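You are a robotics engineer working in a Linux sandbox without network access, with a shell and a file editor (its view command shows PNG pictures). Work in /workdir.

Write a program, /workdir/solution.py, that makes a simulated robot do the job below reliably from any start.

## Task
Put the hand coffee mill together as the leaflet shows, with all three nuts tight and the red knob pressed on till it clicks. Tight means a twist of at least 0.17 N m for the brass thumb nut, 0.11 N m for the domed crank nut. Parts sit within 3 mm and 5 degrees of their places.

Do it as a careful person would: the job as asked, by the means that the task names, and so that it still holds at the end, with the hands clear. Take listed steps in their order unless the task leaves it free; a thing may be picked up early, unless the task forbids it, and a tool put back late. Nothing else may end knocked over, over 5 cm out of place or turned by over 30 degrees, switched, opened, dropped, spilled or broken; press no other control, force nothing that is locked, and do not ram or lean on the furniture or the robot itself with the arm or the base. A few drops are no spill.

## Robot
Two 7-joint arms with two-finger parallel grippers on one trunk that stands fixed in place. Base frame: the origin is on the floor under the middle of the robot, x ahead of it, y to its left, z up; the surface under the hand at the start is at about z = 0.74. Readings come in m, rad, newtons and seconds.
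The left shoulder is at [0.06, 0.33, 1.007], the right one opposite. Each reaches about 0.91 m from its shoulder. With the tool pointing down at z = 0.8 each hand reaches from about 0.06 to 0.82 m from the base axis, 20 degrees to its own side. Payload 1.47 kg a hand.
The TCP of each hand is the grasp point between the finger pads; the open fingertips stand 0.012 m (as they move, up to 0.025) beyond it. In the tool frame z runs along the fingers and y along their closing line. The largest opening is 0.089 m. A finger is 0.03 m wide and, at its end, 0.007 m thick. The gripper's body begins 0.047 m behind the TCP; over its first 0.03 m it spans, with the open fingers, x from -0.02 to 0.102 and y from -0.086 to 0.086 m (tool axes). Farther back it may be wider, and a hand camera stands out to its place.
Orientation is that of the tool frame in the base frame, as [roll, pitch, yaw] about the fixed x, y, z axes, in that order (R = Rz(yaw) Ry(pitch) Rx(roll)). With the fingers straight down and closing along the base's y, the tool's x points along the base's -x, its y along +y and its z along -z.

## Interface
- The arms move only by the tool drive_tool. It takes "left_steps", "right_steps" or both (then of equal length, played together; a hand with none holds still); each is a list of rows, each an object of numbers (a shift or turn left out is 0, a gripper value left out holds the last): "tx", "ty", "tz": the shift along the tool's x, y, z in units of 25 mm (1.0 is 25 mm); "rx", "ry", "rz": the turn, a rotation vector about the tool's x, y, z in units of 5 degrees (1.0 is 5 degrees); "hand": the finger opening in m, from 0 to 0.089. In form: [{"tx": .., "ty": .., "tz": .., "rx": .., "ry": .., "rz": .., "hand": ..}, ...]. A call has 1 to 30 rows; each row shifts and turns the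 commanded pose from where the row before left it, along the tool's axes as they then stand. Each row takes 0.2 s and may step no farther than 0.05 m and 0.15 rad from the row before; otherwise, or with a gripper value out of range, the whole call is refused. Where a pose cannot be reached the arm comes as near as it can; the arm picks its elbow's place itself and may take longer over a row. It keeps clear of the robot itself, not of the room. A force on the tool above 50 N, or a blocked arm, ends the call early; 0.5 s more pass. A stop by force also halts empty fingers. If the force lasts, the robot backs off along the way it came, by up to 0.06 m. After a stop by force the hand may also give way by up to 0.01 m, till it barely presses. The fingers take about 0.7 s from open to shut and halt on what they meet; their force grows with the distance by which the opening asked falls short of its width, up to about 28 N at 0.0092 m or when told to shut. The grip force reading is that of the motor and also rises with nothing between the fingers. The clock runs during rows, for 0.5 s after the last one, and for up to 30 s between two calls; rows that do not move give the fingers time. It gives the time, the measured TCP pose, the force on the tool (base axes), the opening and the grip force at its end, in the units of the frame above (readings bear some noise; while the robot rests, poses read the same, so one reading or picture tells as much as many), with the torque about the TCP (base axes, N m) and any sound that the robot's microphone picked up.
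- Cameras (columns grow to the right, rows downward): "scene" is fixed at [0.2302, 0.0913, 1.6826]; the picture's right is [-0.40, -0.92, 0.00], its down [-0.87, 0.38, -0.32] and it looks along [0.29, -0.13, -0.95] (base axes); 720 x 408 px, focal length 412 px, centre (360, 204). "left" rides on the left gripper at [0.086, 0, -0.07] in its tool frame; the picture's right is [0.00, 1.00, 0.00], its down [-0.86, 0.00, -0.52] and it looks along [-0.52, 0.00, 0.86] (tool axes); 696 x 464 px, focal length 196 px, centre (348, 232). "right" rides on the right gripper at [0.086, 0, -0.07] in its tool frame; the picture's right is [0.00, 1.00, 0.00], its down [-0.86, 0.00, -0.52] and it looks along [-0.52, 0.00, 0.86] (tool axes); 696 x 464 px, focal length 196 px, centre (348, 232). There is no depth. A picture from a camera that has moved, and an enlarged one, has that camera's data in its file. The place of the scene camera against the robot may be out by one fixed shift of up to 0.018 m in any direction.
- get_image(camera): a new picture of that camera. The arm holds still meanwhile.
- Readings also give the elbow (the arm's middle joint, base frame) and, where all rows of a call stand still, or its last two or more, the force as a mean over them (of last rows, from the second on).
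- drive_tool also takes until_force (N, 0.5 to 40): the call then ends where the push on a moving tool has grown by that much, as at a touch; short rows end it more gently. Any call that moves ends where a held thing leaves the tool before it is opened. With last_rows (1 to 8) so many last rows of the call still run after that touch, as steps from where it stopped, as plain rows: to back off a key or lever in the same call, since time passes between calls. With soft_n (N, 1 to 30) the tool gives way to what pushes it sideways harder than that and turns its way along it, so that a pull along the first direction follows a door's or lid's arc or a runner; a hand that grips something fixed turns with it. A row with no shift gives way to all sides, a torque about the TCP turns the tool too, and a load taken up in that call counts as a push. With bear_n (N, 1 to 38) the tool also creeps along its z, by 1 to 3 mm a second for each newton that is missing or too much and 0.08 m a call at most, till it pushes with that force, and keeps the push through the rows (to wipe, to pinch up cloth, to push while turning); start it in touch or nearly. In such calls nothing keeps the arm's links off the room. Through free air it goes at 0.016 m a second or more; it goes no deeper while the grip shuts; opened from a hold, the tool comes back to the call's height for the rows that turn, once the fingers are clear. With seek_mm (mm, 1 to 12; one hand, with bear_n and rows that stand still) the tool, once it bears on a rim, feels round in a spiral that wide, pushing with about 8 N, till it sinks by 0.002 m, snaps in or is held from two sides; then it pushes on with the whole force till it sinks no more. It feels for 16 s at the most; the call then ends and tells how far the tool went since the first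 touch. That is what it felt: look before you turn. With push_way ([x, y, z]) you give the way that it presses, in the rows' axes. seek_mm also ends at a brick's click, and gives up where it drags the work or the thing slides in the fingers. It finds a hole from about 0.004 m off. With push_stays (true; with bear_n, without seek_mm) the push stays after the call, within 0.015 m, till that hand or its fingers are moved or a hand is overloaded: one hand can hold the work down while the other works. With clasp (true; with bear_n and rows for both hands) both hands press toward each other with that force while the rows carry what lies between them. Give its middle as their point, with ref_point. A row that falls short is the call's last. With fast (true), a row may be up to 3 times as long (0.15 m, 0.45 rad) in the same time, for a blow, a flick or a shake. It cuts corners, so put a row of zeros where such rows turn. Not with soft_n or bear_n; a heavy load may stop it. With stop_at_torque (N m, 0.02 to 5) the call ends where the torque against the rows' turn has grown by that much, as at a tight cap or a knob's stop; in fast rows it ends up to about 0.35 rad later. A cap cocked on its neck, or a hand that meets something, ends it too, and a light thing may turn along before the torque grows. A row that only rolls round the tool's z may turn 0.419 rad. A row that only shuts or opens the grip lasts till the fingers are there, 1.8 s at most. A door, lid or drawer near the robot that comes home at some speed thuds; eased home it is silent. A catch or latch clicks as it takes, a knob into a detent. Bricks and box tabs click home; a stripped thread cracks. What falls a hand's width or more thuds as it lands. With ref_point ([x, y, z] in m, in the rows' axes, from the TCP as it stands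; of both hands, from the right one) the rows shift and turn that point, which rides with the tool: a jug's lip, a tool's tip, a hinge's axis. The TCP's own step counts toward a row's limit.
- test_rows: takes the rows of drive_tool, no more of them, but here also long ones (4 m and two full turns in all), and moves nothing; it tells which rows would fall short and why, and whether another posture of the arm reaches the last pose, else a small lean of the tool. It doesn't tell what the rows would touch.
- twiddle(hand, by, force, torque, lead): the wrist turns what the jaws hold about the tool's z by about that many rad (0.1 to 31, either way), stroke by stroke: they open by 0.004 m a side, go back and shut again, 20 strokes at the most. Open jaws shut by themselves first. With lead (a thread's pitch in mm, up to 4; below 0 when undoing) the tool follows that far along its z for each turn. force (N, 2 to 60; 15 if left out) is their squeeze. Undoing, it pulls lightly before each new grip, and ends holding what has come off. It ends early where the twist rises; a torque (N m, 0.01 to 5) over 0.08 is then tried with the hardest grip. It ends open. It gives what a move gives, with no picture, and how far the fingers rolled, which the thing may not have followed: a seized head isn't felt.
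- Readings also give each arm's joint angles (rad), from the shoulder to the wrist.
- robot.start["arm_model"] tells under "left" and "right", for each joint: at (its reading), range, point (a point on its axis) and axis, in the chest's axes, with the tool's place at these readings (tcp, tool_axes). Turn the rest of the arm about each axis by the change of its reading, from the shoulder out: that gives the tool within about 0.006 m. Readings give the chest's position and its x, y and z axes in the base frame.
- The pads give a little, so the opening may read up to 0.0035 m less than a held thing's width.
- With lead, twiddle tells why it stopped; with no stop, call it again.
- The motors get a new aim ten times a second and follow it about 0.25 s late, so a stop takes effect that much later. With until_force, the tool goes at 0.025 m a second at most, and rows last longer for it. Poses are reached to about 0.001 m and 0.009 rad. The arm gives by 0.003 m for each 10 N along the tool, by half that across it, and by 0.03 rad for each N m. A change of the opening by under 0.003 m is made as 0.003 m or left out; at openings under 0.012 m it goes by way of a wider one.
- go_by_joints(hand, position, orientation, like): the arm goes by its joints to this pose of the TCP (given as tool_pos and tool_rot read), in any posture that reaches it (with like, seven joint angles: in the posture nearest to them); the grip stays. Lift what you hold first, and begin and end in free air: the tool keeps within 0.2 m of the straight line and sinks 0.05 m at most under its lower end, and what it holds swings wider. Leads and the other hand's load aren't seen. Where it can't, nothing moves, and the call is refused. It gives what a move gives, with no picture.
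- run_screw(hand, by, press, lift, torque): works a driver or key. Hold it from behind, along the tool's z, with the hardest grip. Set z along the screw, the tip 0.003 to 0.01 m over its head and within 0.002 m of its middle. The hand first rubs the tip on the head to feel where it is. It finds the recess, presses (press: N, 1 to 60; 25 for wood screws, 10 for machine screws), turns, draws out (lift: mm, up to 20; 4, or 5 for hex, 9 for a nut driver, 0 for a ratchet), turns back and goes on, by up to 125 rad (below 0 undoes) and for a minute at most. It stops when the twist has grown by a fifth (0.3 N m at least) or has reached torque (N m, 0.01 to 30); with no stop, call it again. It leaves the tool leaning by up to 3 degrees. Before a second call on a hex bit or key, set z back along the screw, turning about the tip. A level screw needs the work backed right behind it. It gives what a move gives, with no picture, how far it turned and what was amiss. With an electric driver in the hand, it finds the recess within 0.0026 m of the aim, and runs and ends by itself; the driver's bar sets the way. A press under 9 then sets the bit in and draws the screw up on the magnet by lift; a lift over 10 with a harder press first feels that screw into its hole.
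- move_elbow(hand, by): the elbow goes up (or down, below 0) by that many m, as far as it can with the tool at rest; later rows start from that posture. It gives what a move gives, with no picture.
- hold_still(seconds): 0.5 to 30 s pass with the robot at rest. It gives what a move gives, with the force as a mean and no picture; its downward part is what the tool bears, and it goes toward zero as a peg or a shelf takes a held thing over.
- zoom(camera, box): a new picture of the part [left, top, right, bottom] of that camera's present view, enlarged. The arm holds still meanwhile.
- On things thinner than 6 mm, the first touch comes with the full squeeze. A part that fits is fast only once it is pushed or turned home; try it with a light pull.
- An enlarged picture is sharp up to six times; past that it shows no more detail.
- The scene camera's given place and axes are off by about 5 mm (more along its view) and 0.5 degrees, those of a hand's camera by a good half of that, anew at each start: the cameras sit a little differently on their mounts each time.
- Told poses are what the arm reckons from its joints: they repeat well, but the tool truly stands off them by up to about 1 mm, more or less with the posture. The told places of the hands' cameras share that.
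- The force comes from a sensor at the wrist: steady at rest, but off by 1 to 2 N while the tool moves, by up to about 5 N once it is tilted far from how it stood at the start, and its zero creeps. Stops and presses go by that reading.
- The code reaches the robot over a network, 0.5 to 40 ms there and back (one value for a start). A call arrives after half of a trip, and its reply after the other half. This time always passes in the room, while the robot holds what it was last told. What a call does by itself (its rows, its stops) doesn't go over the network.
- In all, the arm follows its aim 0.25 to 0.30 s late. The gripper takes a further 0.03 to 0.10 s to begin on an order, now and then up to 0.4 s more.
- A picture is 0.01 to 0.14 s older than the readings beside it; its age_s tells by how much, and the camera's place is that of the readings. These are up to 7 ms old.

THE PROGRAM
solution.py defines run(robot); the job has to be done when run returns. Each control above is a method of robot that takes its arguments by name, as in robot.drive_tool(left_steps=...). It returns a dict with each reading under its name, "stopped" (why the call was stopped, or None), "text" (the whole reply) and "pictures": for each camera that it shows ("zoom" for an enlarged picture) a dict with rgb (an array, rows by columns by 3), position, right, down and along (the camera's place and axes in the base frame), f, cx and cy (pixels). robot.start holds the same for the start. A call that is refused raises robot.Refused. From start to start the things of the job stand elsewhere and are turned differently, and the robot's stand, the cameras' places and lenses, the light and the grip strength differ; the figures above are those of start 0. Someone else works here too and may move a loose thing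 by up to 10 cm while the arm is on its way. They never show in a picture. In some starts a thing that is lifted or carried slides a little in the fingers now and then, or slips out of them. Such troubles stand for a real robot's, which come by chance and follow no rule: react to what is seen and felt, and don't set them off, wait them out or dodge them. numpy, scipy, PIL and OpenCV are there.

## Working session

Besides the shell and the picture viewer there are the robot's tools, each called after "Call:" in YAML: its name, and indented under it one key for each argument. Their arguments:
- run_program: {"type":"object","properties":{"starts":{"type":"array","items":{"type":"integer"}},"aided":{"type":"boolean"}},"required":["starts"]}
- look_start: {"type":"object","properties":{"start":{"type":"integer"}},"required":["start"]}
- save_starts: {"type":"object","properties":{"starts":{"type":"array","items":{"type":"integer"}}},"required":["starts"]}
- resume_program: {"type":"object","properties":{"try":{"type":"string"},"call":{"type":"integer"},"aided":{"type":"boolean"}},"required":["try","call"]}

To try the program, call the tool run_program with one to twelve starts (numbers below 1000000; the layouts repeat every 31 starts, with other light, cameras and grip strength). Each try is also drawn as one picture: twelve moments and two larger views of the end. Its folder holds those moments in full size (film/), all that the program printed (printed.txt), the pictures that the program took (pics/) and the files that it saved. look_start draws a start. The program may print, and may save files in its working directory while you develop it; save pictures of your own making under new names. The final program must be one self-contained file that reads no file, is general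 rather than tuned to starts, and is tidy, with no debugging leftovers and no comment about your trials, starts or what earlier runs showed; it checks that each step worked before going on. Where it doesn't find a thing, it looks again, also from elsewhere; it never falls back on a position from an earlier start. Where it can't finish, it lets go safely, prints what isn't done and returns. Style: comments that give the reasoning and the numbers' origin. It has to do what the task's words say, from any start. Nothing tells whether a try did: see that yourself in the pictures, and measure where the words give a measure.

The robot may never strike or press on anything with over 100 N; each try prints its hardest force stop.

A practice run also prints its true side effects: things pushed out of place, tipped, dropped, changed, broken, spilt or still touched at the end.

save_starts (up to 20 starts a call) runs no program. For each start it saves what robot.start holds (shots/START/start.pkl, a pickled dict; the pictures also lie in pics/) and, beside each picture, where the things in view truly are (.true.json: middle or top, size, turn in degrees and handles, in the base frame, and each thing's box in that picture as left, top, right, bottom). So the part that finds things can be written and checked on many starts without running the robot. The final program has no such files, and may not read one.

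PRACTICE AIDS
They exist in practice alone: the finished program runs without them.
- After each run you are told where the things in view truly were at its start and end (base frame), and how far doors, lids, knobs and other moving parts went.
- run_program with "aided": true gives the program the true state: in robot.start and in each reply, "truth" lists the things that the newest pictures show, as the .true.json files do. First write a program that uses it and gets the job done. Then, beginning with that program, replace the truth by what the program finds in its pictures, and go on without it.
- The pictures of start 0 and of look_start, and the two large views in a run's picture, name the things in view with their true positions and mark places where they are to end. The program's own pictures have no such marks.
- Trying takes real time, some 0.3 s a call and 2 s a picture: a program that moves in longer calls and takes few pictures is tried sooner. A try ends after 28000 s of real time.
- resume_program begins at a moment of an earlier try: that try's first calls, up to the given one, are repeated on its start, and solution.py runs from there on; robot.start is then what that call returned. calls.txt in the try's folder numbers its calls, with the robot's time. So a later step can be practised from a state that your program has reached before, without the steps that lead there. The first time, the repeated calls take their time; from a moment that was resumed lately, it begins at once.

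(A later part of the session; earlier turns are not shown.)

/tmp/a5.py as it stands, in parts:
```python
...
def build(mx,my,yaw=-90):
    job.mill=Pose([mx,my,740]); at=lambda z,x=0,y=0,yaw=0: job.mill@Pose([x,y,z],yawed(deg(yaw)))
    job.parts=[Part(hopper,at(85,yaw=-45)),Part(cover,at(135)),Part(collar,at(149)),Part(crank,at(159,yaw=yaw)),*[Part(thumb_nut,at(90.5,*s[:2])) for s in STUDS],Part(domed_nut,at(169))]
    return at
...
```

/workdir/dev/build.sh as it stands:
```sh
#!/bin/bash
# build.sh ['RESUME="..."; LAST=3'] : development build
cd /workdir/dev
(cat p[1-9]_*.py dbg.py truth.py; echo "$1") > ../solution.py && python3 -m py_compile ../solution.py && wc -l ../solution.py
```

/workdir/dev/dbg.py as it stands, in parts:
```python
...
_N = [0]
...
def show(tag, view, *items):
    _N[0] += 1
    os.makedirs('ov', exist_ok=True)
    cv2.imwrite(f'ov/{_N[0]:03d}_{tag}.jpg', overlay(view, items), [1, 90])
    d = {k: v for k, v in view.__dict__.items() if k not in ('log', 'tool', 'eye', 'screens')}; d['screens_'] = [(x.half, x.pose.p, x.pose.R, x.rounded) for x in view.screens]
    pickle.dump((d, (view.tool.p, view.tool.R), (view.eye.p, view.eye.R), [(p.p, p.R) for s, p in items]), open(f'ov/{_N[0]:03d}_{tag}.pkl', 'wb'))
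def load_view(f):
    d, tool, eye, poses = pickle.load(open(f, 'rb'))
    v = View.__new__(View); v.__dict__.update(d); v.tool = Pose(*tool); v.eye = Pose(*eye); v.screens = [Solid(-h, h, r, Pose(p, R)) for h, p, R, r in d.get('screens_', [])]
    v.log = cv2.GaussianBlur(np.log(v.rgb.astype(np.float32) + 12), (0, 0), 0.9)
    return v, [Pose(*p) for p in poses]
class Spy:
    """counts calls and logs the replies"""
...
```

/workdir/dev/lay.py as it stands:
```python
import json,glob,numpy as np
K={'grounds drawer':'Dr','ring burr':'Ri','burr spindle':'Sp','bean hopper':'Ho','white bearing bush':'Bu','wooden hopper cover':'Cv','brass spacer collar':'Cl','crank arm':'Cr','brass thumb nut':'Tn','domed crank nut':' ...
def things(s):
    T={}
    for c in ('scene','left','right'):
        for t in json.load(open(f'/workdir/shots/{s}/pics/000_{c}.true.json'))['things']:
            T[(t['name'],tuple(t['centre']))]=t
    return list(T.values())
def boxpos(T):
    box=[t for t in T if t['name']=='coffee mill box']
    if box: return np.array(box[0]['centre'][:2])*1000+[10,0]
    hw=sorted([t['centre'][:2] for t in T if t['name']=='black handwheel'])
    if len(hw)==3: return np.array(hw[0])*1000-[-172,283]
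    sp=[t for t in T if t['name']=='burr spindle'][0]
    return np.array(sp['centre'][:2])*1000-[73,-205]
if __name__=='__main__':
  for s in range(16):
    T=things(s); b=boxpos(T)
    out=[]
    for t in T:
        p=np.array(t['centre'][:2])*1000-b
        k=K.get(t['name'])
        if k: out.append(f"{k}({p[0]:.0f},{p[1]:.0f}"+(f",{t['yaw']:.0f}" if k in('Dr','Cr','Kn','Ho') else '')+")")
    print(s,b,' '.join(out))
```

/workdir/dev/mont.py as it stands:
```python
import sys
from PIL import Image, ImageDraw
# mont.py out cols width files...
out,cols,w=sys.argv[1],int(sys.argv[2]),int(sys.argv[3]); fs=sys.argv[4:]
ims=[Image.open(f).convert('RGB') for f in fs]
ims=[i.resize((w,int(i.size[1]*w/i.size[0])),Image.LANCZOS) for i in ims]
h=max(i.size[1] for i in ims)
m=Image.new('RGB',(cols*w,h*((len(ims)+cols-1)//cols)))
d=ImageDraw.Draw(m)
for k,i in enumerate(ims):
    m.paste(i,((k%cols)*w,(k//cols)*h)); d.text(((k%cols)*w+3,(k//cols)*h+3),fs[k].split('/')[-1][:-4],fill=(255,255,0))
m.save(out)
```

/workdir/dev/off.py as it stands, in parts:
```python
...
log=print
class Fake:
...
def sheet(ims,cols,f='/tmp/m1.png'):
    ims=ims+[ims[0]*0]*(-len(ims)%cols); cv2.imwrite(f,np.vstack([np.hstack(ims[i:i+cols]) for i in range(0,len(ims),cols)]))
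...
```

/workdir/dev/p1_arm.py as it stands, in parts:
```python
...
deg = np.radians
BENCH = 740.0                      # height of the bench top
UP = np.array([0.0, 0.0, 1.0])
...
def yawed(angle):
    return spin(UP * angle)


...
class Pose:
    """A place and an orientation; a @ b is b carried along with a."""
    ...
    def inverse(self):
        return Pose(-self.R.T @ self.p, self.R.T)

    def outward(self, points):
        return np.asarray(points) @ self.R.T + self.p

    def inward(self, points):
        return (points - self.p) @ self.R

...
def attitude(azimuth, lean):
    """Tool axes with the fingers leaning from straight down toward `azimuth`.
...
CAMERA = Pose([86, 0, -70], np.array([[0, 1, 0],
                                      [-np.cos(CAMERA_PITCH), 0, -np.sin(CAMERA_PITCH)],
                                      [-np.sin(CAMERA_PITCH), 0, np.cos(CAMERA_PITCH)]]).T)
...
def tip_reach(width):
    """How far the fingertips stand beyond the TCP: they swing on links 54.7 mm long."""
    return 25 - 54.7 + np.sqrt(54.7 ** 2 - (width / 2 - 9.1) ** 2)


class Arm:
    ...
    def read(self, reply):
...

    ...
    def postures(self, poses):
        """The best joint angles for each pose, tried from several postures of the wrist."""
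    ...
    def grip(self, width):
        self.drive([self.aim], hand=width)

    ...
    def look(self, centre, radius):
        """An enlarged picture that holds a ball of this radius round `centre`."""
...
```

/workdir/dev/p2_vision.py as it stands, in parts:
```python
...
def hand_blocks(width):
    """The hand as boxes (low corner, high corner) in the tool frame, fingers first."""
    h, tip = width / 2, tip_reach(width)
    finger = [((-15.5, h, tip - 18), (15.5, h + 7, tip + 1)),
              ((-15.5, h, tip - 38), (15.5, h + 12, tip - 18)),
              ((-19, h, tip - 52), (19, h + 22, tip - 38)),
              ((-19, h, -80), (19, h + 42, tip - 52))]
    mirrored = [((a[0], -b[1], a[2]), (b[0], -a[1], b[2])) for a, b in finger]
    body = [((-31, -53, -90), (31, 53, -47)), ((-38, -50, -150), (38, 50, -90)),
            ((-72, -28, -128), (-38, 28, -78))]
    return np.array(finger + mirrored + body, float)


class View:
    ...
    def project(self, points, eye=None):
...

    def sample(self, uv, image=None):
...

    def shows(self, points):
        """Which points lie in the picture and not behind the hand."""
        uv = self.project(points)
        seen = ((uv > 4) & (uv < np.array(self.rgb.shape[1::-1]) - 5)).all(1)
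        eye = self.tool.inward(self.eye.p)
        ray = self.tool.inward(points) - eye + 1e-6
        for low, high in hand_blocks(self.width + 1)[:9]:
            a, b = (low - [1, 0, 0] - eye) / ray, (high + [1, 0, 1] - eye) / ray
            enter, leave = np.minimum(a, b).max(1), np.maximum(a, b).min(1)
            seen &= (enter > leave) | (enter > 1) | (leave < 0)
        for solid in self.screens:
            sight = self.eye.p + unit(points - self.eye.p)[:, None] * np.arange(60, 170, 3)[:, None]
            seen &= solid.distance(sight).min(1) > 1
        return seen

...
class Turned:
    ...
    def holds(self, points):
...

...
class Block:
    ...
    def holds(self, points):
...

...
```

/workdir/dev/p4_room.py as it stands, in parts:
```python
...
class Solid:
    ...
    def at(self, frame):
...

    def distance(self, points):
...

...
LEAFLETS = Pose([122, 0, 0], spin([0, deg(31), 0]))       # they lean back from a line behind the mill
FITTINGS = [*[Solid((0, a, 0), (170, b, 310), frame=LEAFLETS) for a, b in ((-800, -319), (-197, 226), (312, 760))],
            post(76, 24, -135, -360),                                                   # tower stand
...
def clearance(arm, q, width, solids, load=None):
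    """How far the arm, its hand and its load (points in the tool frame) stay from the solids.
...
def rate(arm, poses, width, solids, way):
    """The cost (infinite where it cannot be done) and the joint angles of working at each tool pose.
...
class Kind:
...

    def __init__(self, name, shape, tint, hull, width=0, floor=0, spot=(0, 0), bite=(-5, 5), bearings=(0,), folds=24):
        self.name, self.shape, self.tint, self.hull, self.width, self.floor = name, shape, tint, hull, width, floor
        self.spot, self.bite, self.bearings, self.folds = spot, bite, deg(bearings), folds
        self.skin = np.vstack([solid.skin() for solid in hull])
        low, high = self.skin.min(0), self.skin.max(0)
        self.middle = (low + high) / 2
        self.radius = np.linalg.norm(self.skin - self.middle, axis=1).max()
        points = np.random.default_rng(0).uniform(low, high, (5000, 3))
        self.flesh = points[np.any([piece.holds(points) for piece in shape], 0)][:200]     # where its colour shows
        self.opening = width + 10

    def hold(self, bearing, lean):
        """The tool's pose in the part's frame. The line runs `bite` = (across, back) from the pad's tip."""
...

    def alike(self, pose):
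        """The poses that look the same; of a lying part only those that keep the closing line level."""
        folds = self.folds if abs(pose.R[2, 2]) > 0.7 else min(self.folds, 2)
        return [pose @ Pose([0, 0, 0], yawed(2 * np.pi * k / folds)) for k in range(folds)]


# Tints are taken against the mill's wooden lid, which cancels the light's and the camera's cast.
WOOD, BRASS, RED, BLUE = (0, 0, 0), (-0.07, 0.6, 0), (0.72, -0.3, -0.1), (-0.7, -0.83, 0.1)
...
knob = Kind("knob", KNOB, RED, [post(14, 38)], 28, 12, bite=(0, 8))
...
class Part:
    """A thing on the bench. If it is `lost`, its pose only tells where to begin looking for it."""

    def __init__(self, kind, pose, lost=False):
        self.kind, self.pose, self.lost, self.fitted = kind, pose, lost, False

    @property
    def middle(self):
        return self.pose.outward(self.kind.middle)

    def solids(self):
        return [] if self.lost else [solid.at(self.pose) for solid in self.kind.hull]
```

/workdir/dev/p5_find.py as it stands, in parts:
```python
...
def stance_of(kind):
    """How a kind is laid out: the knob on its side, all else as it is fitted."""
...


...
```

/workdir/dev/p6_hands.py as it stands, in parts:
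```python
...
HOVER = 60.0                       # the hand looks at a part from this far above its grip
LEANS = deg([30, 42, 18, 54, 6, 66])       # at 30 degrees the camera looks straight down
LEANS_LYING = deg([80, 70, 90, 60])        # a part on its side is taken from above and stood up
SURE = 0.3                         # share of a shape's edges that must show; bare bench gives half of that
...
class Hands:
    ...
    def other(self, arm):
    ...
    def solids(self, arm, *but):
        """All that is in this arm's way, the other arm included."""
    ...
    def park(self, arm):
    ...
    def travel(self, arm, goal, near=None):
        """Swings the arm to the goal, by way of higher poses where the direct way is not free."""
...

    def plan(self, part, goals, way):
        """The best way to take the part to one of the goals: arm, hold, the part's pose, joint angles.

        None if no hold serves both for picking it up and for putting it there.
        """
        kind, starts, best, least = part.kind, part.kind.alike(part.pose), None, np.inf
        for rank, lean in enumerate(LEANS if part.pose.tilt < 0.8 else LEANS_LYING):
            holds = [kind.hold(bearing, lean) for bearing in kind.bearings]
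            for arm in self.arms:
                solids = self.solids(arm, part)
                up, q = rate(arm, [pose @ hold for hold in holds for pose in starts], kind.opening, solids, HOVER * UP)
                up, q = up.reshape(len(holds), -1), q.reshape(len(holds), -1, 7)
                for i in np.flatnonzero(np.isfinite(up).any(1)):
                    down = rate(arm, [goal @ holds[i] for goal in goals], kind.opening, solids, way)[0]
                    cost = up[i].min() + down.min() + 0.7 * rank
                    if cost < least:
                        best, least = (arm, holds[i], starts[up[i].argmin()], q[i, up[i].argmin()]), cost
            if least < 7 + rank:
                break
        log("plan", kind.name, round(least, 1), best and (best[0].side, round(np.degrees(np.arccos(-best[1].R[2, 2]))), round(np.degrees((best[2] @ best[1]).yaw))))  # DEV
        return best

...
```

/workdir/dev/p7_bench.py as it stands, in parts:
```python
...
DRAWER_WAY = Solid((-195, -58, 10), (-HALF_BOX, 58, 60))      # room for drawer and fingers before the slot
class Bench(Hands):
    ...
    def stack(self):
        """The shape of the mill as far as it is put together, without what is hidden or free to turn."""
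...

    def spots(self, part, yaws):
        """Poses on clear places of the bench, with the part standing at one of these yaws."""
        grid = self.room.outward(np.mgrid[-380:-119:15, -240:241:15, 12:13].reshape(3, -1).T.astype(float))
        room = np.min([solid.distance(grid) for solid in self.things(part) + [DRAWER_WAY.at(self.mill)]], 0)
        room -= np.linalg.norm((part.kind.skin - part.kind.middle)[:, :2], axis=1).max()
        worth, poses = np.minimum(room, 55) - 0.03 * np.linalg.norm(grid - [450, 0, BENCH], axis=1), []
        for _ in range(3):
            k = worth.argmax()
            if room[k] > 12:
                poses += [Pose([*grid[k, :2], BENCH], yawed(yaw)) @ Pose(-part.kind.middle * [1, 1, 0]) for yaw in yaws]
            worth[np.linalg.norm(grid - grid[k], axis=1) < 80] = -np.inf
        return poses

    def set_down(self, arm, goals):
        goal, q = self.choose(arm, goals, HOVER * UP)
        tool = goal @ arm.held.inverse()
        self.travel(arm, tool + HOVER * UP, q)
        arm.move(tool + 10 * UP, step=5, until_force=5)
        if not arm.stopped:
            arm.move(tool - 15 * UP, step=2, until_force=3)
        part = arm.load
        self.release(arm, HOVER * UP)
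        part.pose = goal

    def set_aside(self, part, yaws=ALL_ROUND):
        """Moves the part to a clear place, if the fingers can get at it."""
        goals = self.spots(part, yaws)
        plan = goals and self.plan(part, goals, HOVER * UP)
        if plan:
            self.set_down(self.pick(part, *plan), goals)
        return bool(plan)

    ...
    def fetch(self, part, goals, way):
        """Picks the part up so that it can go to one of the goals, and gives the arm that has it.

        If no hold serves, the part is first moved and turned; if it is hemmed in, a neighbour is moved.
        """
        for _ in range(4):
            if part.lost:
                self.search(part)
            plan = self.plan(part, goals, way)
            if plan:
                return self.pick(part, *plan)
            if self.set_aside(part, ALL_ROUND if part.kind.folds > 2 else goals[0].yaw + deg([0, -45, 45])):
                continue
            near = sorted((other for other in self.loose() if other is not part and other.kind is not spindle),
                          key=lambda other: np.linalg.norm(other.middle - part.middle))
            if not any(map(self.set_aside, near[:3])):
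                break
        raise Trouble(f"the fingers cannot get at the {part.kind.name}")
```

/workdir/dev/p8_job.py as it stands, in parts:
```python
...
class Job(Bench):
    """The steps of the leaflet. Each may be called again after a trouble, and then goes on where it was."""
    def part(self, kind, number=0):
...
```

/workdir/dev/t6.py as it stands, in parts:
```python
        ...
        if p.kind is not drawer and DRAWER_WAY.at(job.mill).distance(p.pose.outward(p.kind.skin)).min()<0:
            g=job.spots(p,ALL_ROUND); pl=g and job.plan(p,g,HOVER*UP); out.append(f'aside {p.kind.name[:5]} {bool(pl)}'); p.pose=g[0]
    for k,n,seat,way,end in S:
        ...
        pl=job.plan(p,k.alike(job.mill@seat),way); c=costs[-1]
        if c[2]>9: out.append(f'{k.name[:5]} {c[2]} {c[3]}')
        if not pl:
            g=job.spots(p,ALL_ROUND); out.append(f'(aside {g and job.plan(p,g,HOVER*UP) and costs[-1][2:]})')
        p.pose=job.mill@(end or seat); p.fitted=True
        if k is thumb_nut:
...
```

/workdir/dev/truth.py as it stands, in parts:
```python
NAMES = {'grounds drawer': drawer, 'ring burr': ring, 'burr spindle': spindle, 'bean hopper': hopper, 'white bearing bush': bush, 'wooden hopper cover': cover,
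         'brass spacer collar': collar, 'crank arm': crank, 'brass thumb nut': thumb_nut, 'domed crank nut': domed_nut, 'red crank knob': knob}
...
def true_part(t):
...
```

```bash
cd /workdir/dev; cat > t7.py <<'E'
from off import *
import lay
for s in map(int,sys.argv[1:]):
    T=lay.things(s); b=lay.boxpos(T)
    if s in (5,9,10): b={5:(670,-35),9:(670,-35),10:(720,15)}[s]
    job=Job(Fake(s)); job.mill=job.room=Pose([*b,BENCH]); job.parts=[true_part(t) for t in T if t['name'] in NAMES]
    job.parts.append(Part(rest,job.part(spindle).pose-12*UP))
    for k,n,x,y,z,w in [(drawer,0,-63,0,11.5,0),(ring,0,0,0,73,0),(spindle,0,0,0,56,0),(hopper,0,0,0,85,-45),(thumb_nut,0,-49.4,49.4,90.5,0),(thumb_nut,1,49.4,-49.4,90.5,0),(bush,0,0,0,126,0),(cover,0,0,0,135,0),(collar,0,0,0,149,0),(crank,0,0,0,159.5,-90),(domed_nut,0,0,0,170,0)]:
        job.part(k,n).pose=job.mill@Pose([x,y,z],yawed(deg(w)))
    p=job.part(knob); goals=knob.alike(job.mill@Pose([0,-80,169.5]))
    print(s,b,job.mill.inward(p.middle),'top dir',np.degrees(np.arctan2(p.pose.R[1,2],p.pose.R[0,2])))
    for arm in job.arms:
        o=[]
        for lean in (70,80,90,100,110,120):
            h=knob.hold(0,deg(lean)); S=job.solids(arm,p)
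            up=rate(arm,[x@h for x in knob.alike(p.pose)],38,S,60*UP)[0]; dn=rate(arm,[g@h for g in goals],38,S,35*UP)[0]
            o.append(f'{lean}: {up.min():.1f}/{dn.min():.1f}@{15*dn.argmin()}')
        print('  ',arm.side,'  '.join(o))
E
python3 t7.py 0 1 3 4 5 7 9 11 12 15
```

```text
0 [670. -35.] [ -11. -264.   14.] top dir -11.000000000000007
   left 70: inf/2.5@15  80: inf/2.5@345  90: inf/2.6@15  100: inf/2.8@15  110: inf/3.8@15  120: inf/inf@0
   right 70: 3.6/2.3@90  80: 2.5/2.1@15  90: 2.3/2.1@15  100: inf/2.6@0  110: inf/inf@0  120: inf/inf@0
1 [720.  15.] [-175. -247.   14.] top dir -100.00000000000001
   left 70: inf/2.5@15  80: inf/2.4@345  90: inf/2.2@345  100: inf/2.8@15  110: inf/3.8@15  120: inf/inf@0
   right 70: inf/2.3@75  80: inf/2.1@15  90: inf/2.2@15  100: inf/2.3@30  110: inf/10.1@0  120: inf/inf@0
3 [670.  65.] [-334. -168.   14.] top dir -24.00000000000001
   left 70: 1.7/2.5@30  80: 1.7/2.1@345  90: 1.6/2.2@345  100: 1.7/2.8@30  110: 2.2/3.1@30  120: inf/3.9@30
   right 70: 1.7/2.3@90  80: 1.7/2.1@30  90: 1.8/2.1@30  100: 2.2/2.3@30  110: 2.3/10.1@0  120: inf/inf@0
4 [720.  65.] [-200. -162.   14.] top dir -85.0
   left 70: inf/2.5@30  80: 4.8/2.2@345  90: 1.7/2.2@345  100: 1.7/2.8@30  110: 1.8/3.1@30  120: inf/4.2@30
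   right 70: inf/2.3@75  80: 4.2/2.1@30  90: 1.8/2.1@30  100: 1.8/2.3@30  110: 1.9/10.1@0  120: inf/inf@0
5 (670, -35) [-174.   80.   14.] top dir -24.00000000000001
   left 70: inf/2.5@15  80: inf/2.5@345  90: inf/2.6@15  100: 2.1/2.8@15  110: 2.2/3.8@15  120: inf/inf@0
   right 70: inf/2.3@90  80: inf/2.1@15  90: inf/2.1@15  100: 2.2/2.6@0  110: 1.8/inf@0  120: inf/inf@0
7 [ 720. -135.] [-242. -238.   14.] top dir -64.0
   left 70: inf/3.0@345  80: inf/2.8@345  90: inf/2.7@345  100: inf/3.4@345  110: inf/11.3@0  120: inf/inf@0
   right 70: inf/2.3@75  80: inf/2.1@15  90: inf/2.1@15  100: inf/2.3@15  110: 2.7/3.2@45  120: inf/3.7@45
9 (670, -35) [-190.   13.   14.] top dir -7.999999999999994
   left 70: inf/2.5@15  80: inf/2.5@345  90: 2.5/2.6@15  100: 1.7/2.8@15  110: 2.0/3.8@15  120: inf/inf@0
   right 70: inf/2.3@90  80: inf/2.1@15  90: 2.5/2.1@15  100: 1.7/2.6@0  110: 2.0/inf@0  120: inf/inf@0
11 [720. -35.] [-185. -188.   14.] top dir -89.00000000000001
   left 70: inf/2.6@0  80: inf/2.6@15  90: inf/2.6@15  100: 2.9/2.9@15  110: 1.9/4.0@15  120: inf/inf@0
   right 70: inf/2.3@75  80: inf/2.1@15  90: inf/2.1@15  100: 2.1/2.3@15  110: 1.9/5.1@45  120: inf/7.1@45
12 [720. -35.] [-197.  145.   14.] top dir 89.00000000000001
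   left 70: 1.9/2.6@0  80: 1.8/2.6@15  90: 1.8/2.6@15  100: 1.8/2.9@15  110: 1.9/4.0@15  120: inf/inf@0
   right 70: inf/2.3@75  80: 2.1/2.1@15  90: 1.7/2.1@15  100: 1.7/2.3@15  110: 1.8/5.3@45  120: inf/7.6@45
15 [670.  65.] [-204.  100.   14.] top dir -135.0
   left 70: 1.9/2.5@30  80: 1.8/2.1@345  90: 1.8/2.2@345  100: 1.9/2.8@30  110: 1.9/3.0@30  120: inf/3.9@30
   right 70: inf/2.3@90  80: inf/2.1@30  90: inf/2.1@30  100: inf/2.3@30  110: inf/10.1@0  120: inf/inf@0
```

```bash
cd /workdir/dev; python3 mont.py /tmp/m1.png 2 696 ../runs/037_start36/ov/008_survey.jpg ../runs/037_start38/ov/008_survey.jpg ../runs/037_start36/ov/003_wide.jpg ../runs/037_start32/ov/009_survey.jpg; cat ../runs/037_start36/printed.txt | cut -c1-300 | head -5
```

```text
(no output)
```

View /tmp/m1.png

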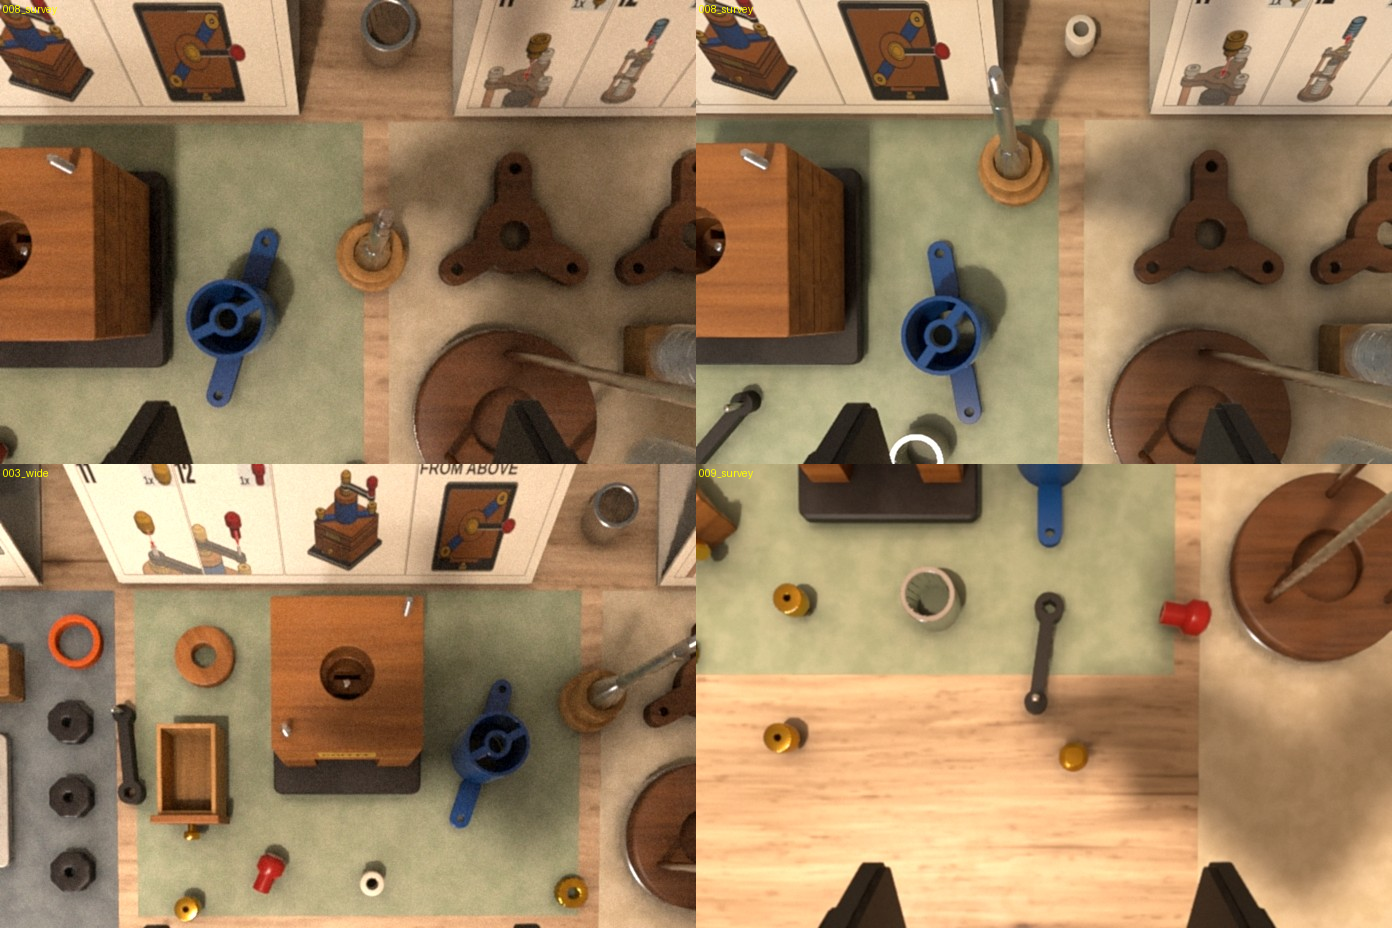

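```bash
cd /workdir/dev; cat > /tmp/tail.py <<'E'
def run(robot):
    job = Job(Spy(robot)); L, R = job.arms
    job.busy = L; job.park(L)
    job.travel(R, Pose([560, -30, 960], attitude(deg(90), deg(90)))); job.helper, job.busy = R, None
    A = attitude(deg(-90), deg(30)); job.travel(L, Pose(np.array([560, -75, 1200]) - A @ CAMERA.p, A))
    for w in (88.7, 70, 54, 44, 34, 22, 0):
        R.grip(w); R.grip(w); v = L.look(R.tool.outward([0, 0, -45]), 95); show('hand', v); log(R.width)
        pickle.dump((R.tool.p, R.tool.R, R.width), open(f'ov/t{_N[0]}.pkl', 'wb'))
E
./build.sh "$(cat /tmp/tail.py)"; cat > t8.py <<'E'
from off import *
CAMS=pickle.load(open('/workdir/dev/cams37.pkl','rb'))
for s in (36,38,31):
    d=f'/workdir/runs/037_start{s}/'
    v=load_view(d+'ov/008_survey.pkl')[0]; v.eye=v.tool@Pose(*CAMS[s,'right'][:2]); m=CAMS[s,'right'][2]
    X,Y=np.meshgrid(np.arange(230,90,-.4),np.arange(-160,-360,-.4),indexing='ij')
    P=np.stack([X+m[0],Y+m[1],X*0+740],-1); im=v.sample(v.project(P),cv2.convertScaleAbs(v.rgb[...,::-1],alpha=1.2))
    for y in (-197,-319): cv2.line(im,(int((-160-y)/.4),0),(int((-160-y)/.4),349),(0,255,0),1)
    cv2.line(im,(0,int((230-122)/.4)),(499,int((230-122)/.4)),(0,255,0),1)
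    cv2.imwrite(f'/tmp/g{s}.png',im); print(v.eye.p[:2]-m)
cv2.imwrite('/tmp/m1.png',np.hstack([cv2.imread(f'/tmp/g{s}.png') for s in (36,38,31)]))
E
python3 t8.py
```

```text
1779 ../solution.py
[ -48.16 -228.98]
[ -48.27 -229.34]
[ -48.62 -229.48]
```

Call:
run_program:
  starts: [31]
  aided: true

```text
start 31: the program ran to its end; ended at 22 s after 24 calls; force stops 0; side effects: none; picture: runs/038_start31/film.png
truly, at the start (base frame, m): grounds drawer middle [0.565, 0.121, 0.759], turned -101.0 degrees; ring burr middle [0.43, -0.002, 0.752], turned 39.0 degrees; burr spindle middle [0.743, -0.24, 0.816], turned -90.0 degrees; bean hopper middle [0.632, -0.179, 0.765], turned -48.0 degrees; white bearing bush middle [0.414, -0.152, 0.751], turned -171.0 degrees; wooden hopper cover middle [0.706, 0.135, 0.745], turned -4.0 degrees; brass spacer collar middle [0.464, 0.17, 0.745], turned 39.0 degrees; crank arm middle [0.342, 0.129, 0.753], turned -159.0 degrees; brass thumb nut middle [0.544, 0.04, 0.749], turned -114.0 degrees; brass thumb nut middle [0.491, -0.143, 0.749], turned -144.0 degrees; domed crank nut middle [0.493, 0.041, 0.751], turned -115.0 degrees; red crank knob middle [0.659, -0.298, 0.754], turned 169.0 degrees; black handwheel middle [0.498, 0.248, 0.746], turned -90.0 degrees; black handwheel middle [0.574, 0.248, 0.746], turned -90.0 degrees; drip tower stand middle [0.533, -0.395, 0.854], turned -90.0 degrees; blue index cap middle [0.462, 0.428, 0.747], turned -90.0 degrees
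truly, at the end (base frame, m): grounds drawer middle [0.565, 0.121, 0.759], turned -101.0 degrees; ring burr middle [0.43, -0.002, 0.752], turned 39.0 degrees; burr spindle middle [0.743, -0.24, 0.816], turned -90.0 degrees; bean hopper middle [0.632, -0.179, 0.765], turned -48.0 degrees; white bearing bush middle [0.414, -0.152, 0.751], turned -171.0 degrees; wooden hopper cover middle [0.706, 0.135, 0.745], turned -4.0 degrees; brass spacer collar middle [0.464, 0.17, 0.745], turned 39.0 degrees; crank arm middle [0.342, 0.129, 0.753], turned -159.0 degrees; brass thumb nut middle [0.544, 0.04, 0.749], turned -114.0 degrees; brass thumb nut middle [0.491, -0.143, 0.749], turned -144.0 degrees; domed crank nut middle [0.493, 0.041, 0.751], turned -115.0 degrees; red crank knob middle [0.659, -0.298, 0.754], turned 169.0 degrees; coffee mill box middle [0.66, -0.035, 0.791], turned -90.0 degrees; coffee mill leaflet middle [0.887, -0.02, 0.873], turned -90.0 degrees; spindle rest middle [0.743, -0.24, 0.753], turned -90.0 degrees; black handwheel middle [0.574, 0.248, 0.746], turned -90.0 degrees
solution.py:1775: UserWarning: Gimbal lock detected. Setting third angle to zero since it is not possible to uniquely determine all angles.
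  job.travel(R, Pose([560, -30, 960], attitude(deg(90), deg(90)))); job.helper, job.busy = R, None
```

View /tmp/m1.png

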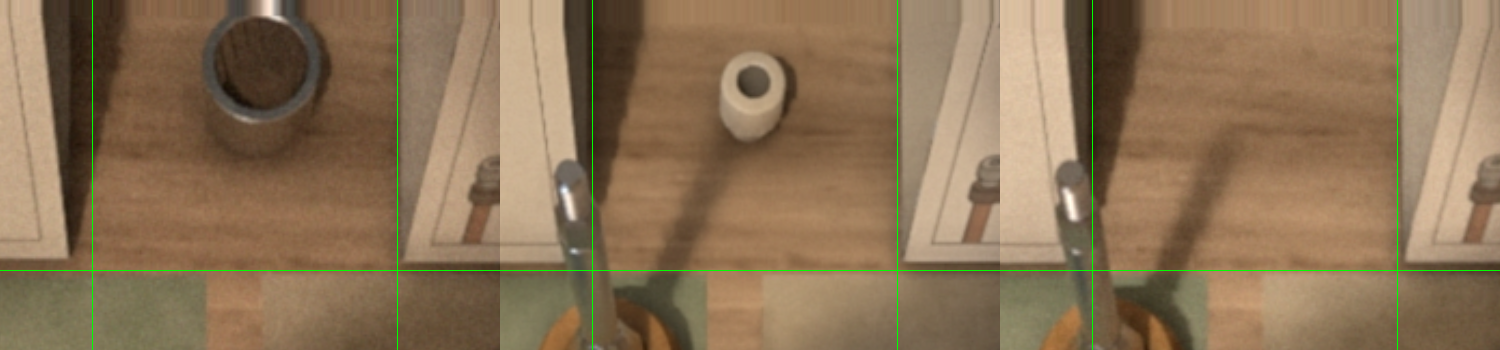

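```bash
cd /workdir/dev; cat > t8.py <<'E'
from off import *
CAMS=pickle.load(open('/workdir/dev/cams37.pkl','rb'))
ims=[]
for n in (1,3,5,7):
    d='/workdir/runs/038_start31/ov/'
    v=load_view(d+f'{n:03d}_hand.pkl')[0]; v.eye=v.tool@Pose(*CAMS[31,'left'][:2]); p,R,w=pickle.load(open(d+f't{n}.pkl','rb')); T=Pose(p,R)
    k=.28
    Z,Y=np.meshgrid(np.arange(30,-110,-k),np.arange(-100,100,k),indexing='ij')
    im=v.sample(v.project(T.outward(np.stack([Z*0+10,Y,Z],-1))),cv2.convertScaleAbs(v.rgb[...,::-1],alpha=1.8))
    for lo,hi in hand_blocks(w)[[0,1,2,3,8,9]]:
        cv2.rectangle(im,(int((lo[1]+100)/k),int((30-lo[2])/k)),(int((hi[1]+100)/k),int((30-hi[2])/k)),(0,255,0),1)
    ims.append(im); print(w,T.inward(v.eye.p))
sheet(ims,2)
E
python3 t8.py
```

```text
89.0 [241.16   1.85 -44.24]
54.1 [241.06   1.79 -44.24]
33.9 [241.07   1.63 -44.18]
0.0 [241.06   1.79 -44.24]
```

View /tmp/m1.png

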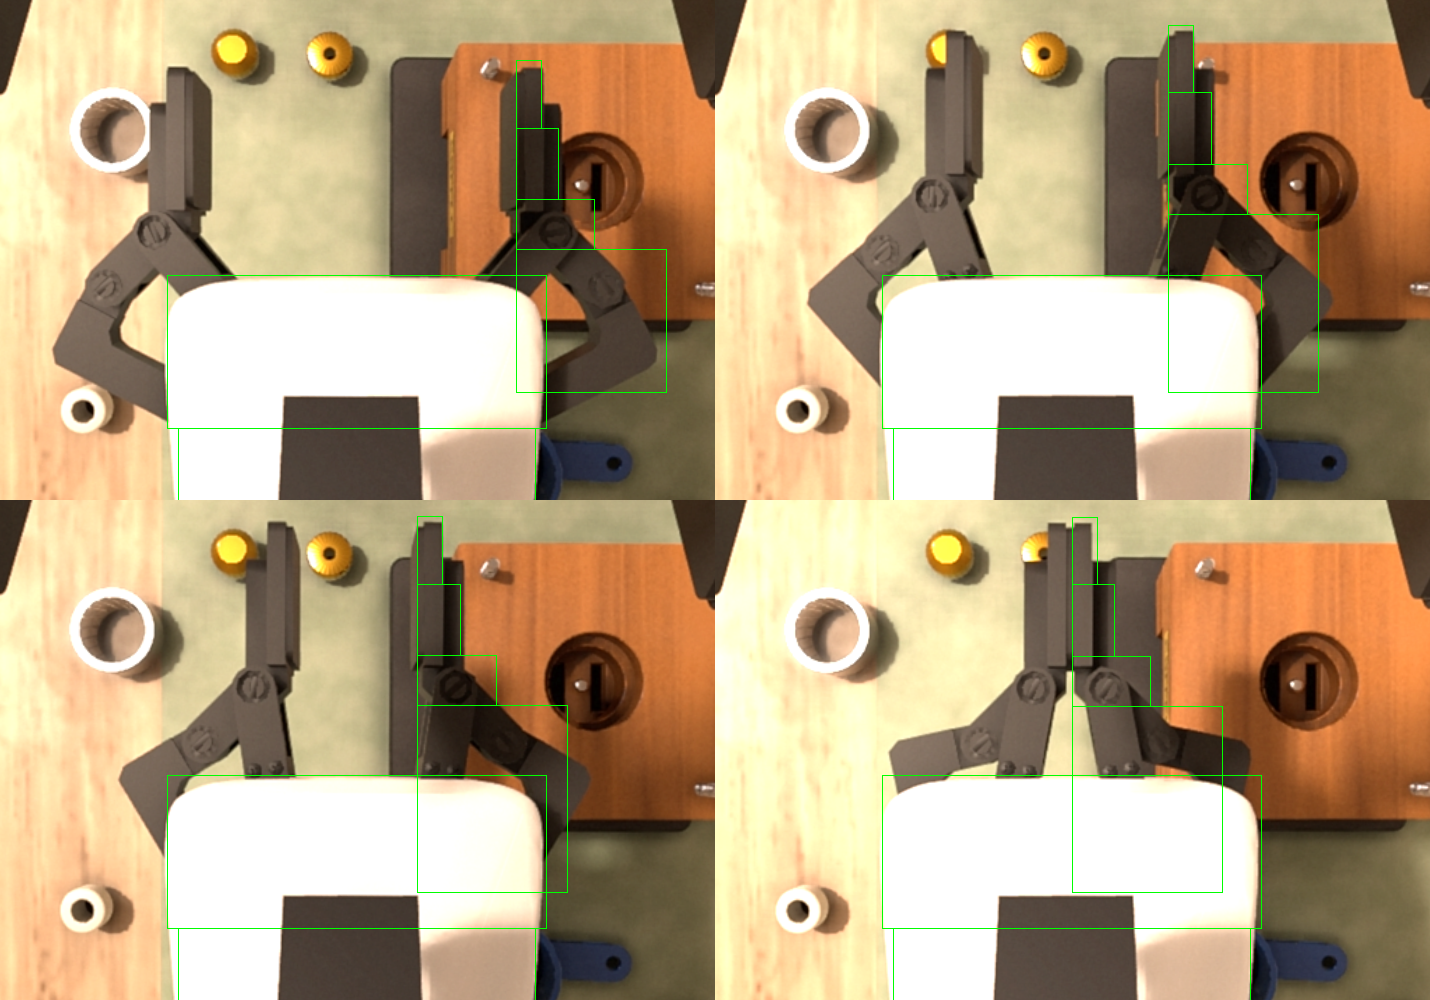

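```bash
cd /workdir/dev; python3 - <<'E'
s=open('p2_vision.py').read()
s=s.replace('''              ((-19, h, tip - 52), (19, h + 22, tip - 38)),
              ((-19, h, -80), (19, h + 42, tip - 52))]
''','''              ((-19, h, -48), (19, h + 14, tip - 38))]
    # The outer link runs slantwise from the finger's root to an elbow beside the body.
    ys, zs = np.linspace(h + 12, 50 + 0.42 * width, 5), np.r_[np.linspace(tip - 38, -37 - 0.3 * width, 5)[:-1], -80]
    finger += [((-14, ys[k] - 10, zs[k + 1]), (14, ys[k + 1], zs[k])) for k in range(4)]
''').replace("hand_blocks(self.width + 1)[:9]","hand_blocks(self.width + 1)[:-2]")
open('p2_vision.py','w').write(s)
s=open('p4_room.py').read()
s=s.replace("(-197, 226)","(-191, 226)")
open('p4_room.py','w').write(s)
s=open('p6_hands.py').read()
s=s.replace("LEANS_LYING = deg([80, 70, 90, 60])        # a part on its side is taken from above and stood up","LEANS_LYING = deg([80, 90, 70, 100, 110])  # a part on its side is taken from above and stood up")
s=s.replace("def plan(self, part, goals, way):","def plan(self, part, goals, way, leans=None):")
s=s.replace("enumerate(LEANS if part.pose.tilt < 0.8 else LEANS_LYING):","enumerate(leans if leans is not None else LEANS_LYING if part.lying else LEANS):")
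s=s.replace("if least < 7 + rank:","if least < 7 + 3 * rank:")
open('p6_hands.py','w').write(s)
s=open('p4_room.py').read()
s=s.replace('''    def solids(self):
        return [] if''','''    @property
    def lying(self):
        return self.pose.tilt > 0.8

    def solids(self):
        return [] if''')
open('p4_room.py','w').write(s)
s=open('p7_bench.py').read()
a=s.index('    def spots('); b=s.index('    def set_down(')
s=s[:a]+'''    def spots(self, part, yaws):
        """Poses on clear places of the bench, with the part at one of these yaws."""
        kind, stance = part.kind, stance_of(part.kind)
        stance = stance - stance.outward(kind.middle) * [1, 1, 0]
        grid = self.room.outward(np.mgrid[-380:-119:15, -240:241:15, 12:13].reshape(3, -1).T)
        room = np.min([solid.distance(grid) for solid in self.things(part) + [DRAWER_WAY.at(self.mill)]], 0)
        room -= np.linalg.norm(stance.outward(kind.skin)[:, :2], axis=1).max()
        worth, poses = np.minimum(room, 55) - 0.03 * np.linalg.norm(grid - [450, 0, BENCH], axis=1), []
        for _ in range(3):
            k = worth.argmax()
            if room[k] > 12:
                poses += [Pose([*grid[k, :2], 0], yawed(yaw)) @ stance for yaw in yaws]
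            worth[np.linalg.norm(grid - grid[k], axis=1) < 80] = -np.inf
        return [twin for pose in poses for twin in kind.alike(pose)] if stance.tilt else poses

'''+s[b:]
s=s.replace("        plan = goals and self.plan(part, goals, HOVER * UP)\n","""        # A part that stays on its side may also be taken with the camera toward its foot.
        plan = goals and self.plan(part, goals, HOVER * UP, deg([100, -80, 90, -90, 80, -100]) if part.lying else None)
""")
open('p7_bench.py','w').write(s)
E
sed -i 's/g and job.plan(p,g,HOVER\*UP)/g and job.plan(p,g,HOVER*UP,deg([100, -80, 90, -90, 80, -100]) if p.lying else None)/g' t6.py
(OMP_NUM_THREADS=1 timeout 560 python3 t6.py 1 5 7 > /tmp/a.txt 2>&1 &  OMP_NUM_THREADS=1 timeout 560 python3 t6.py  9 11 15 > /tmp/b.txt 2>&1; wait); cat /tmp/a.txt /tmp/b.txt
```

```text
1 [720.  15.] 19s aside ring  True | st left 30.0 [  16. -104.] 8.3 | st right 40.0 [80. 40.] 1.8 | bush 11.7 ('right', 30, -47) | crank 9.1 ('left', 18, -158) | blk 0 st left 30.0 [-16. -88.] 5.3 | knob inf None | (aside None)
5 (670, -35) 22s aside bush True | ring  inf None | (aside None) | st left 30.0 [  16. -104.] 8.2 | st right 30.0 [96. 48.] 3.8 | bush 11.4 ('left', 30, 90) | blk 0 st left 30.0 [-16. -96.] 6.2
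7 [ 720. -135.] 20s aside crank True | st left 30.0 [ 24. -96.] 7.8 | st right 30.0 [80. 48.] 2.4 | bush 17.1 ('right', 42, -8) | blk 0 st left 40.0 [-16. -72.] 3.9
9 (670, -35) 21s aside knob True | drawe inf None | (aside (np.float64(4.4), ('left', 30, -17))) | st left 30.0 [  16. -104.] 8.2 | st right 30.0 [96. 48.] 3.8 | bush 11.3 ('left', 30, -7) | blk 0 st left 30.0 [-16. -96.] 6.2
11 [720. -35.] 19s st left 30.0 [ 24. -96.] 8.2 | st right 40.0 [88. 40.] 2.3 | bush 11.9 ('left', 30, -53) | blk 0 st left 30.0 [-16. -80.] 4.8
15 [670.  65.] 20s aside thumb True | drawe inf None | (aside (np.float64(3.8), ('left', 30, -80))) | st left 20.0 [  16. -104.] 8.0 | st right 30.0 [88. 48.] 3.2 | bush 11.4 ('right', 30, -106) | blk 0 st left 20.0 [   0. -112.] 7.0
```

```bash
cd /workdir/dev; cat > t7.py <<'E'
from off import *
import lay
def why(job,arm,p,poses,w):
    q,m=arm.postures(poses); S=job.solids(arm,p); C=np.array([clearance(arm,q,w,[x]) for x in S]); r=np.where(m>0.03,C.min(0),-99); k=r.argmax()
    return f'{r[k]:.1f}@{np.degrees(poses[k].yaw):.0f} by {job.mill.inward(S[C[:,k].argmin()].pose.p).round()} m{m[k]:.2f}'
for s,kind,leans in ((1,knob,(100,110,120,-100,-90,-80,-70)),(5,ring,(30,36,42,48,54,60)),(7,bush,(30,36,42,48,54,60))):
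    T=lay.things(s); b=lay.boxpos(T)
    if s in (5,9,10): b={5:(670,-35),9:(670,-35),10:(720,15)}[s]
    job=Job(Fake(s)); job.mill=job.room=Pose([*b,BENCH]); job.parts=[true_part(t) for t in T if t['name'] in NAMES]
    job.parts.append(Part(rest,job.part(spindle).pose-12*UP))
    p=job.part(kind); print(s,job.mill.inward(p.middle))
    if s!=5: job.parts=[p,job.parts[-1]]
    arm=job.arms[1]
    for lean in leans:
        h=kind.hold(0,deg(lean))
        P=kind.alike(p.pose) if s==1 else [Pose(p.pose.p,yawed(deg(a))) for a in range(-20,21,4)]
        print('  ',lean,why(job,arm,p,[x@h for x in P],kind.opening))
E
python3 t7.py
```

```text
1 [-175. -247.   14.]
   100 -13.9@-100 by [-163. -311.  118.] m0.12
   110 -13.9@-100 by [-163. -311.  118.] m0.12
   120 -8.3@-100 by [-163. -311.  118.] m0.12
   -100 -11.1@80 by [-163. -311.  118.] m0.12
   -90 -11.0@80 by [-163. -311.  118.] m0.12
   -80 -37.0@80 by [-163. -311.  118.] m0.11
   -70 -42.1@80 by [-163. -311.  118.] m0.10
5 [ 185. -262.   12.]
   30 -3.5@-4 by [275.  17.  89.] m0.08
   36 -8.3@-12 by [   2. -249.   76.] m0.09
   42 -19.8@-20 by [   2. -249.   76.] m0.09
   48 -32.6@-20 by [   2. -249.   76.] m0.10
   54 -33.4@20 by [ -77. -360.  118.] m0.07
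   60 -12.2@20 by [   2. -249.   76.] m0.06
7 [ 179.  -259.    11.5]
   30 -99.0@-20 by [275.  18.  89.] m0.00
   36 2.8@-4 by [275.  18.  89.] m0.05
   42 6.6@-4 by [275.  18.  89.] m0.07
   48 6.6@0 by [  73. -205.   13.] m0.08
   54 -5.3@0 by [-163. -311.  118.] m0.07
   60 -5.6@0 by [  73. -205.    6.] m0.07
```

```bash
cd /workdir/dev; python3 - <<'E'
s=open('p4_room.py').read()
a=s.index('    def alike('); b=s.index('# Tints are')
s=s[:a]+'''    def alike(self, pose):
        """The poses that look the same. A lying part has only one that keeps the closing line level."""
        folds = self.folds if abs(pose.R[2, 2]) > 0.7 else 1
        return [pose @ Pose([0, 0, 0], yawed(2 * np.pi * k / folds)) for k in range(folds)]


'''+s[b:]
s=s.replace('''    def solids(self):
        return [] if''','''    def holds(self, lean):
        """Tool poses in the part's frame for taking it as it stands or lies."""
        if not self.lying:
            return [self.kind.hold(bearing, lean) for bearing in self.kind.bearings]
        x, y, _ = -np.sign(lean) * self.pose.R[2]                  # the fingers must point down
        tool = self.pose @ self.kind.hold(np.arctan2(y, x), lean)
        low = tool.outward([[x, 0, tip_reach(self.kind.width) + 1] for x in (-15.5, 15.5)])[:, 2].min()
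        return [self.pose.inverse() @ (tool + max(BENCH + 1.5 - low, 0) * UP)]

    def solids(self):
        return [] if''')
open('p4_room.py','w').write(s)
s=open('p6_hands.py').read()
s=s.replace("LEANS_LYING = deg([80, 90, 70, 100, 110])  # a part on its side is taken from above and stood up",
"""# Against a lying part's own axis: it is taken from above, and the hand is level once the part stands.
LEANS_LYING = deg([80, 90, 70, 100, 110, -60, 130, -90, 144])""")
s=s.replace("def plan(self, part, goals, way, leans=None):","def plan(self, part, goals, way):")
s=s.replace("enumerate(leans if leans is not None else LEANS_LYING if part.lying else LEANS):","enumerate(LEANS_LYING if part.lying else LEANS):")
s=s.replace("holds = [kind.hold(bearing, lean) for bearing in kind.bearings]","holds = [hold for hold in part.holds(lean) if (goals[0] @ hold).R[2, 0] > -0.5]     # camera not underneath")
s=s.replace("            for arm in self.arms:\n                solids = self.solids(arm, part)\n                up, q","            for arm in self.arms if holds else ():\n                solids = self.solids(arm, part)\n                up, q")
s=s.replace("LEANS = deg([30, 42, 18, 54, 6, 66])       #","LEANS = deg([30, 42, 18, 36, 54, 6])       #")
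open('p6_hands.py','w').write(s)
s=open('p7_bench.py').read()
s=s.replace('''        kind, stance = part.kind, stance_of(part.kind)
        stance = stance - stance.outward(kind.middle) * [1, 1, 0]
''','''        kind, stance = part.kind, Pose([0, 0, 0], yawed(-part.pose.yaw) @ part.pose.R)
        stance = stance - [*stance.outward(kind.middle)[:2], stance.outward(kind.skin)[:, 2].min() - BENCH]
''')
s=s.replace("        return [twin for pose in poses for twin in kind.alike(pose)] if stance.tilt else poses\n","        return poses\n")
s=s.replace("""        # A part that stays on its side may also be taken with the camera toward its foot.
        plan = goals and self.plan(part, goals, HOVER * UP, deg([100, -80, 90, -90, 80, -100]) if part.lying else None)
""","        plan = goals and self.plan(part, goals, HOVER * UP)\n")
s=s.replace("if other is not part and other.kind is not spindle),","if other is not part),")
open('p7_bench.py','w').write(s)
s=open('t6.py').read()
s=s.replace(",deg([100, -80, 90, -90, 80, -100]) if p.lying else None","")
s=s.replace("        p.pose=job.mill@(end or seat)","""            if k is ring: job.part(spindle).lost=True; job.plan(p,k.alike(job.mill@seat),way); out.append(str(costs[-1])); job.part(spindle).lost=False
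        p.pose=job.mill@(end or seat)""")
s=s.replace("if c[2]>9:","if c[2]>9 or k is knob:")
open('t6.py','w').write(s)
E
(OMP_NUM_THREADS=1 timeout 560 python3 t6.py 1 5 7 > /tmp/a.txt 2>&1 &  OMP_NUM_THREADS=1 timeout 560 python3 t6.py  9 11 0 > /tmp/b.txt 2>&1; wait); cat /tmp/a.txt /tmp/b.txt | sed 's/st left[^|]*|//g; s/st right[^|]*|//'
```

```text
1 [720.  15.] 20s aside ring  True |   bush 11.7 ('right', 30, -47) | crank 9.1 ('left', 18, -158) | blk 0  knob 12.6 ('right', 130, -100)
5 (670, -35) 22s aside bush True | ring  inf None | (aside None) | ('plan', 'ring burr', inf, None) |   bush 11.4 ('left', 30, 90) | blk 0  knob 6.9 ('right', 100, -24)
7 [ 720. -135.] 20s aside crank True |   bush 17.1 ('right', 42, -8) | blk 0  knob 8.9 ('right', 110, -64)
9 (670, -35) 22s aside knob True | drawe inf None | (aside (np.float64(4.4), ('left', 30, -17))) |   bush 11.3 ('left', 30, -7) | blk 0  knob 4.1 ('right', 80, -180)
11 [720. -35.] 20s   bush 11.9 ('left', 30, -53) | blk 0  knob 6.5 ('right', 100, -89)
0 [670. -35.] 21s   bush 11.3 ('left', 30, -6) | blk 0  knob 4.6 ('right', 80, -11)
```

```bash
cd /workdir/dev; sed -i 's/if (goals\[0\] @ hold).R\[2, 0\] > -0.5\]     # camera not underneath/if ((goals[0] @ hold).R @ CAMERA.p)[2] > 30]     # camera on top/' p6_hands.py
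sed -i 's/^for s,kind,leans in .*/for s,kind,leans in ((5,ring,(24,30,33,36,42,48,54,60)),):/; s/    if s!=5: job.parts=.*/    job.parts=[p,job.parts[-1]]/; s/range(-20,21,4)/range(-20,21,2)/' t7.py; python3 t7.py
```

```text
5 [ 185. -262.   12.]
   24 -6.0@-6 by [ 275. -559.   89.] m0.06
   30 -3.5@-4 by [275.  17.  89.] m0.08
   33 -1.0@-4 by [275.  17.  89.] m0.09
   36 -0.8@-6 by [275.  17.  89.] m0.09
   42 1.3@-6 by [ 275. -559.   89.] m0.09
   48 0.8@-8 by [275.  17.  89.] m0.09
   54 1.5@-8 by [275.  17.  89.] m0.06
   60 5.5@-4 by [   2. -249.   13.] m0.07
```

```bash
cd /workdir/dev; sed -i 's/bearings=(0,), folds=24)/bearings=(0,), folds=48)/' p4_room.py; sed -i 's/LEANS = deg(\[30, 42, 18, 36, 54, 6\])       #/LEANS = deg([30, 42, 18, 52, 6, 60])       #/' p6_hands.py; python3 t6.py 5 7 1| sed 's/st left[^|]*|//g; s/st right[^|]*|//'; ./build.sh 'LAST=5'
```

```text
5 (670, -35) 30s aside bush True | ring  inf None | (aside None) | ('plan', 'ring burr', np.float64(16.0), ('right', 60, -4)) |   bush 11.4 ('left', 30, 90) | blk 0  knob 6.9 ('right', 100, -24)
7 [ 720. -135.] 26s aside crank True |   bush 14.7 ('right', 42, -1) | blk 0  knob 8.6 ('right', 110, -64)
1 [720.  15.] 26s aside ring  True |   bush 11.7 ('right', 30, -47) | crank 9.1 ('left', 18, -158) | blk 0  knob inf None | (aside (np.float64(8.5), ('right', 130, -100)))
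1790 ../solution.py
```

```bash
cd /workdir/dev; ./build.sh
```

```text
1790 ../solution.py
```

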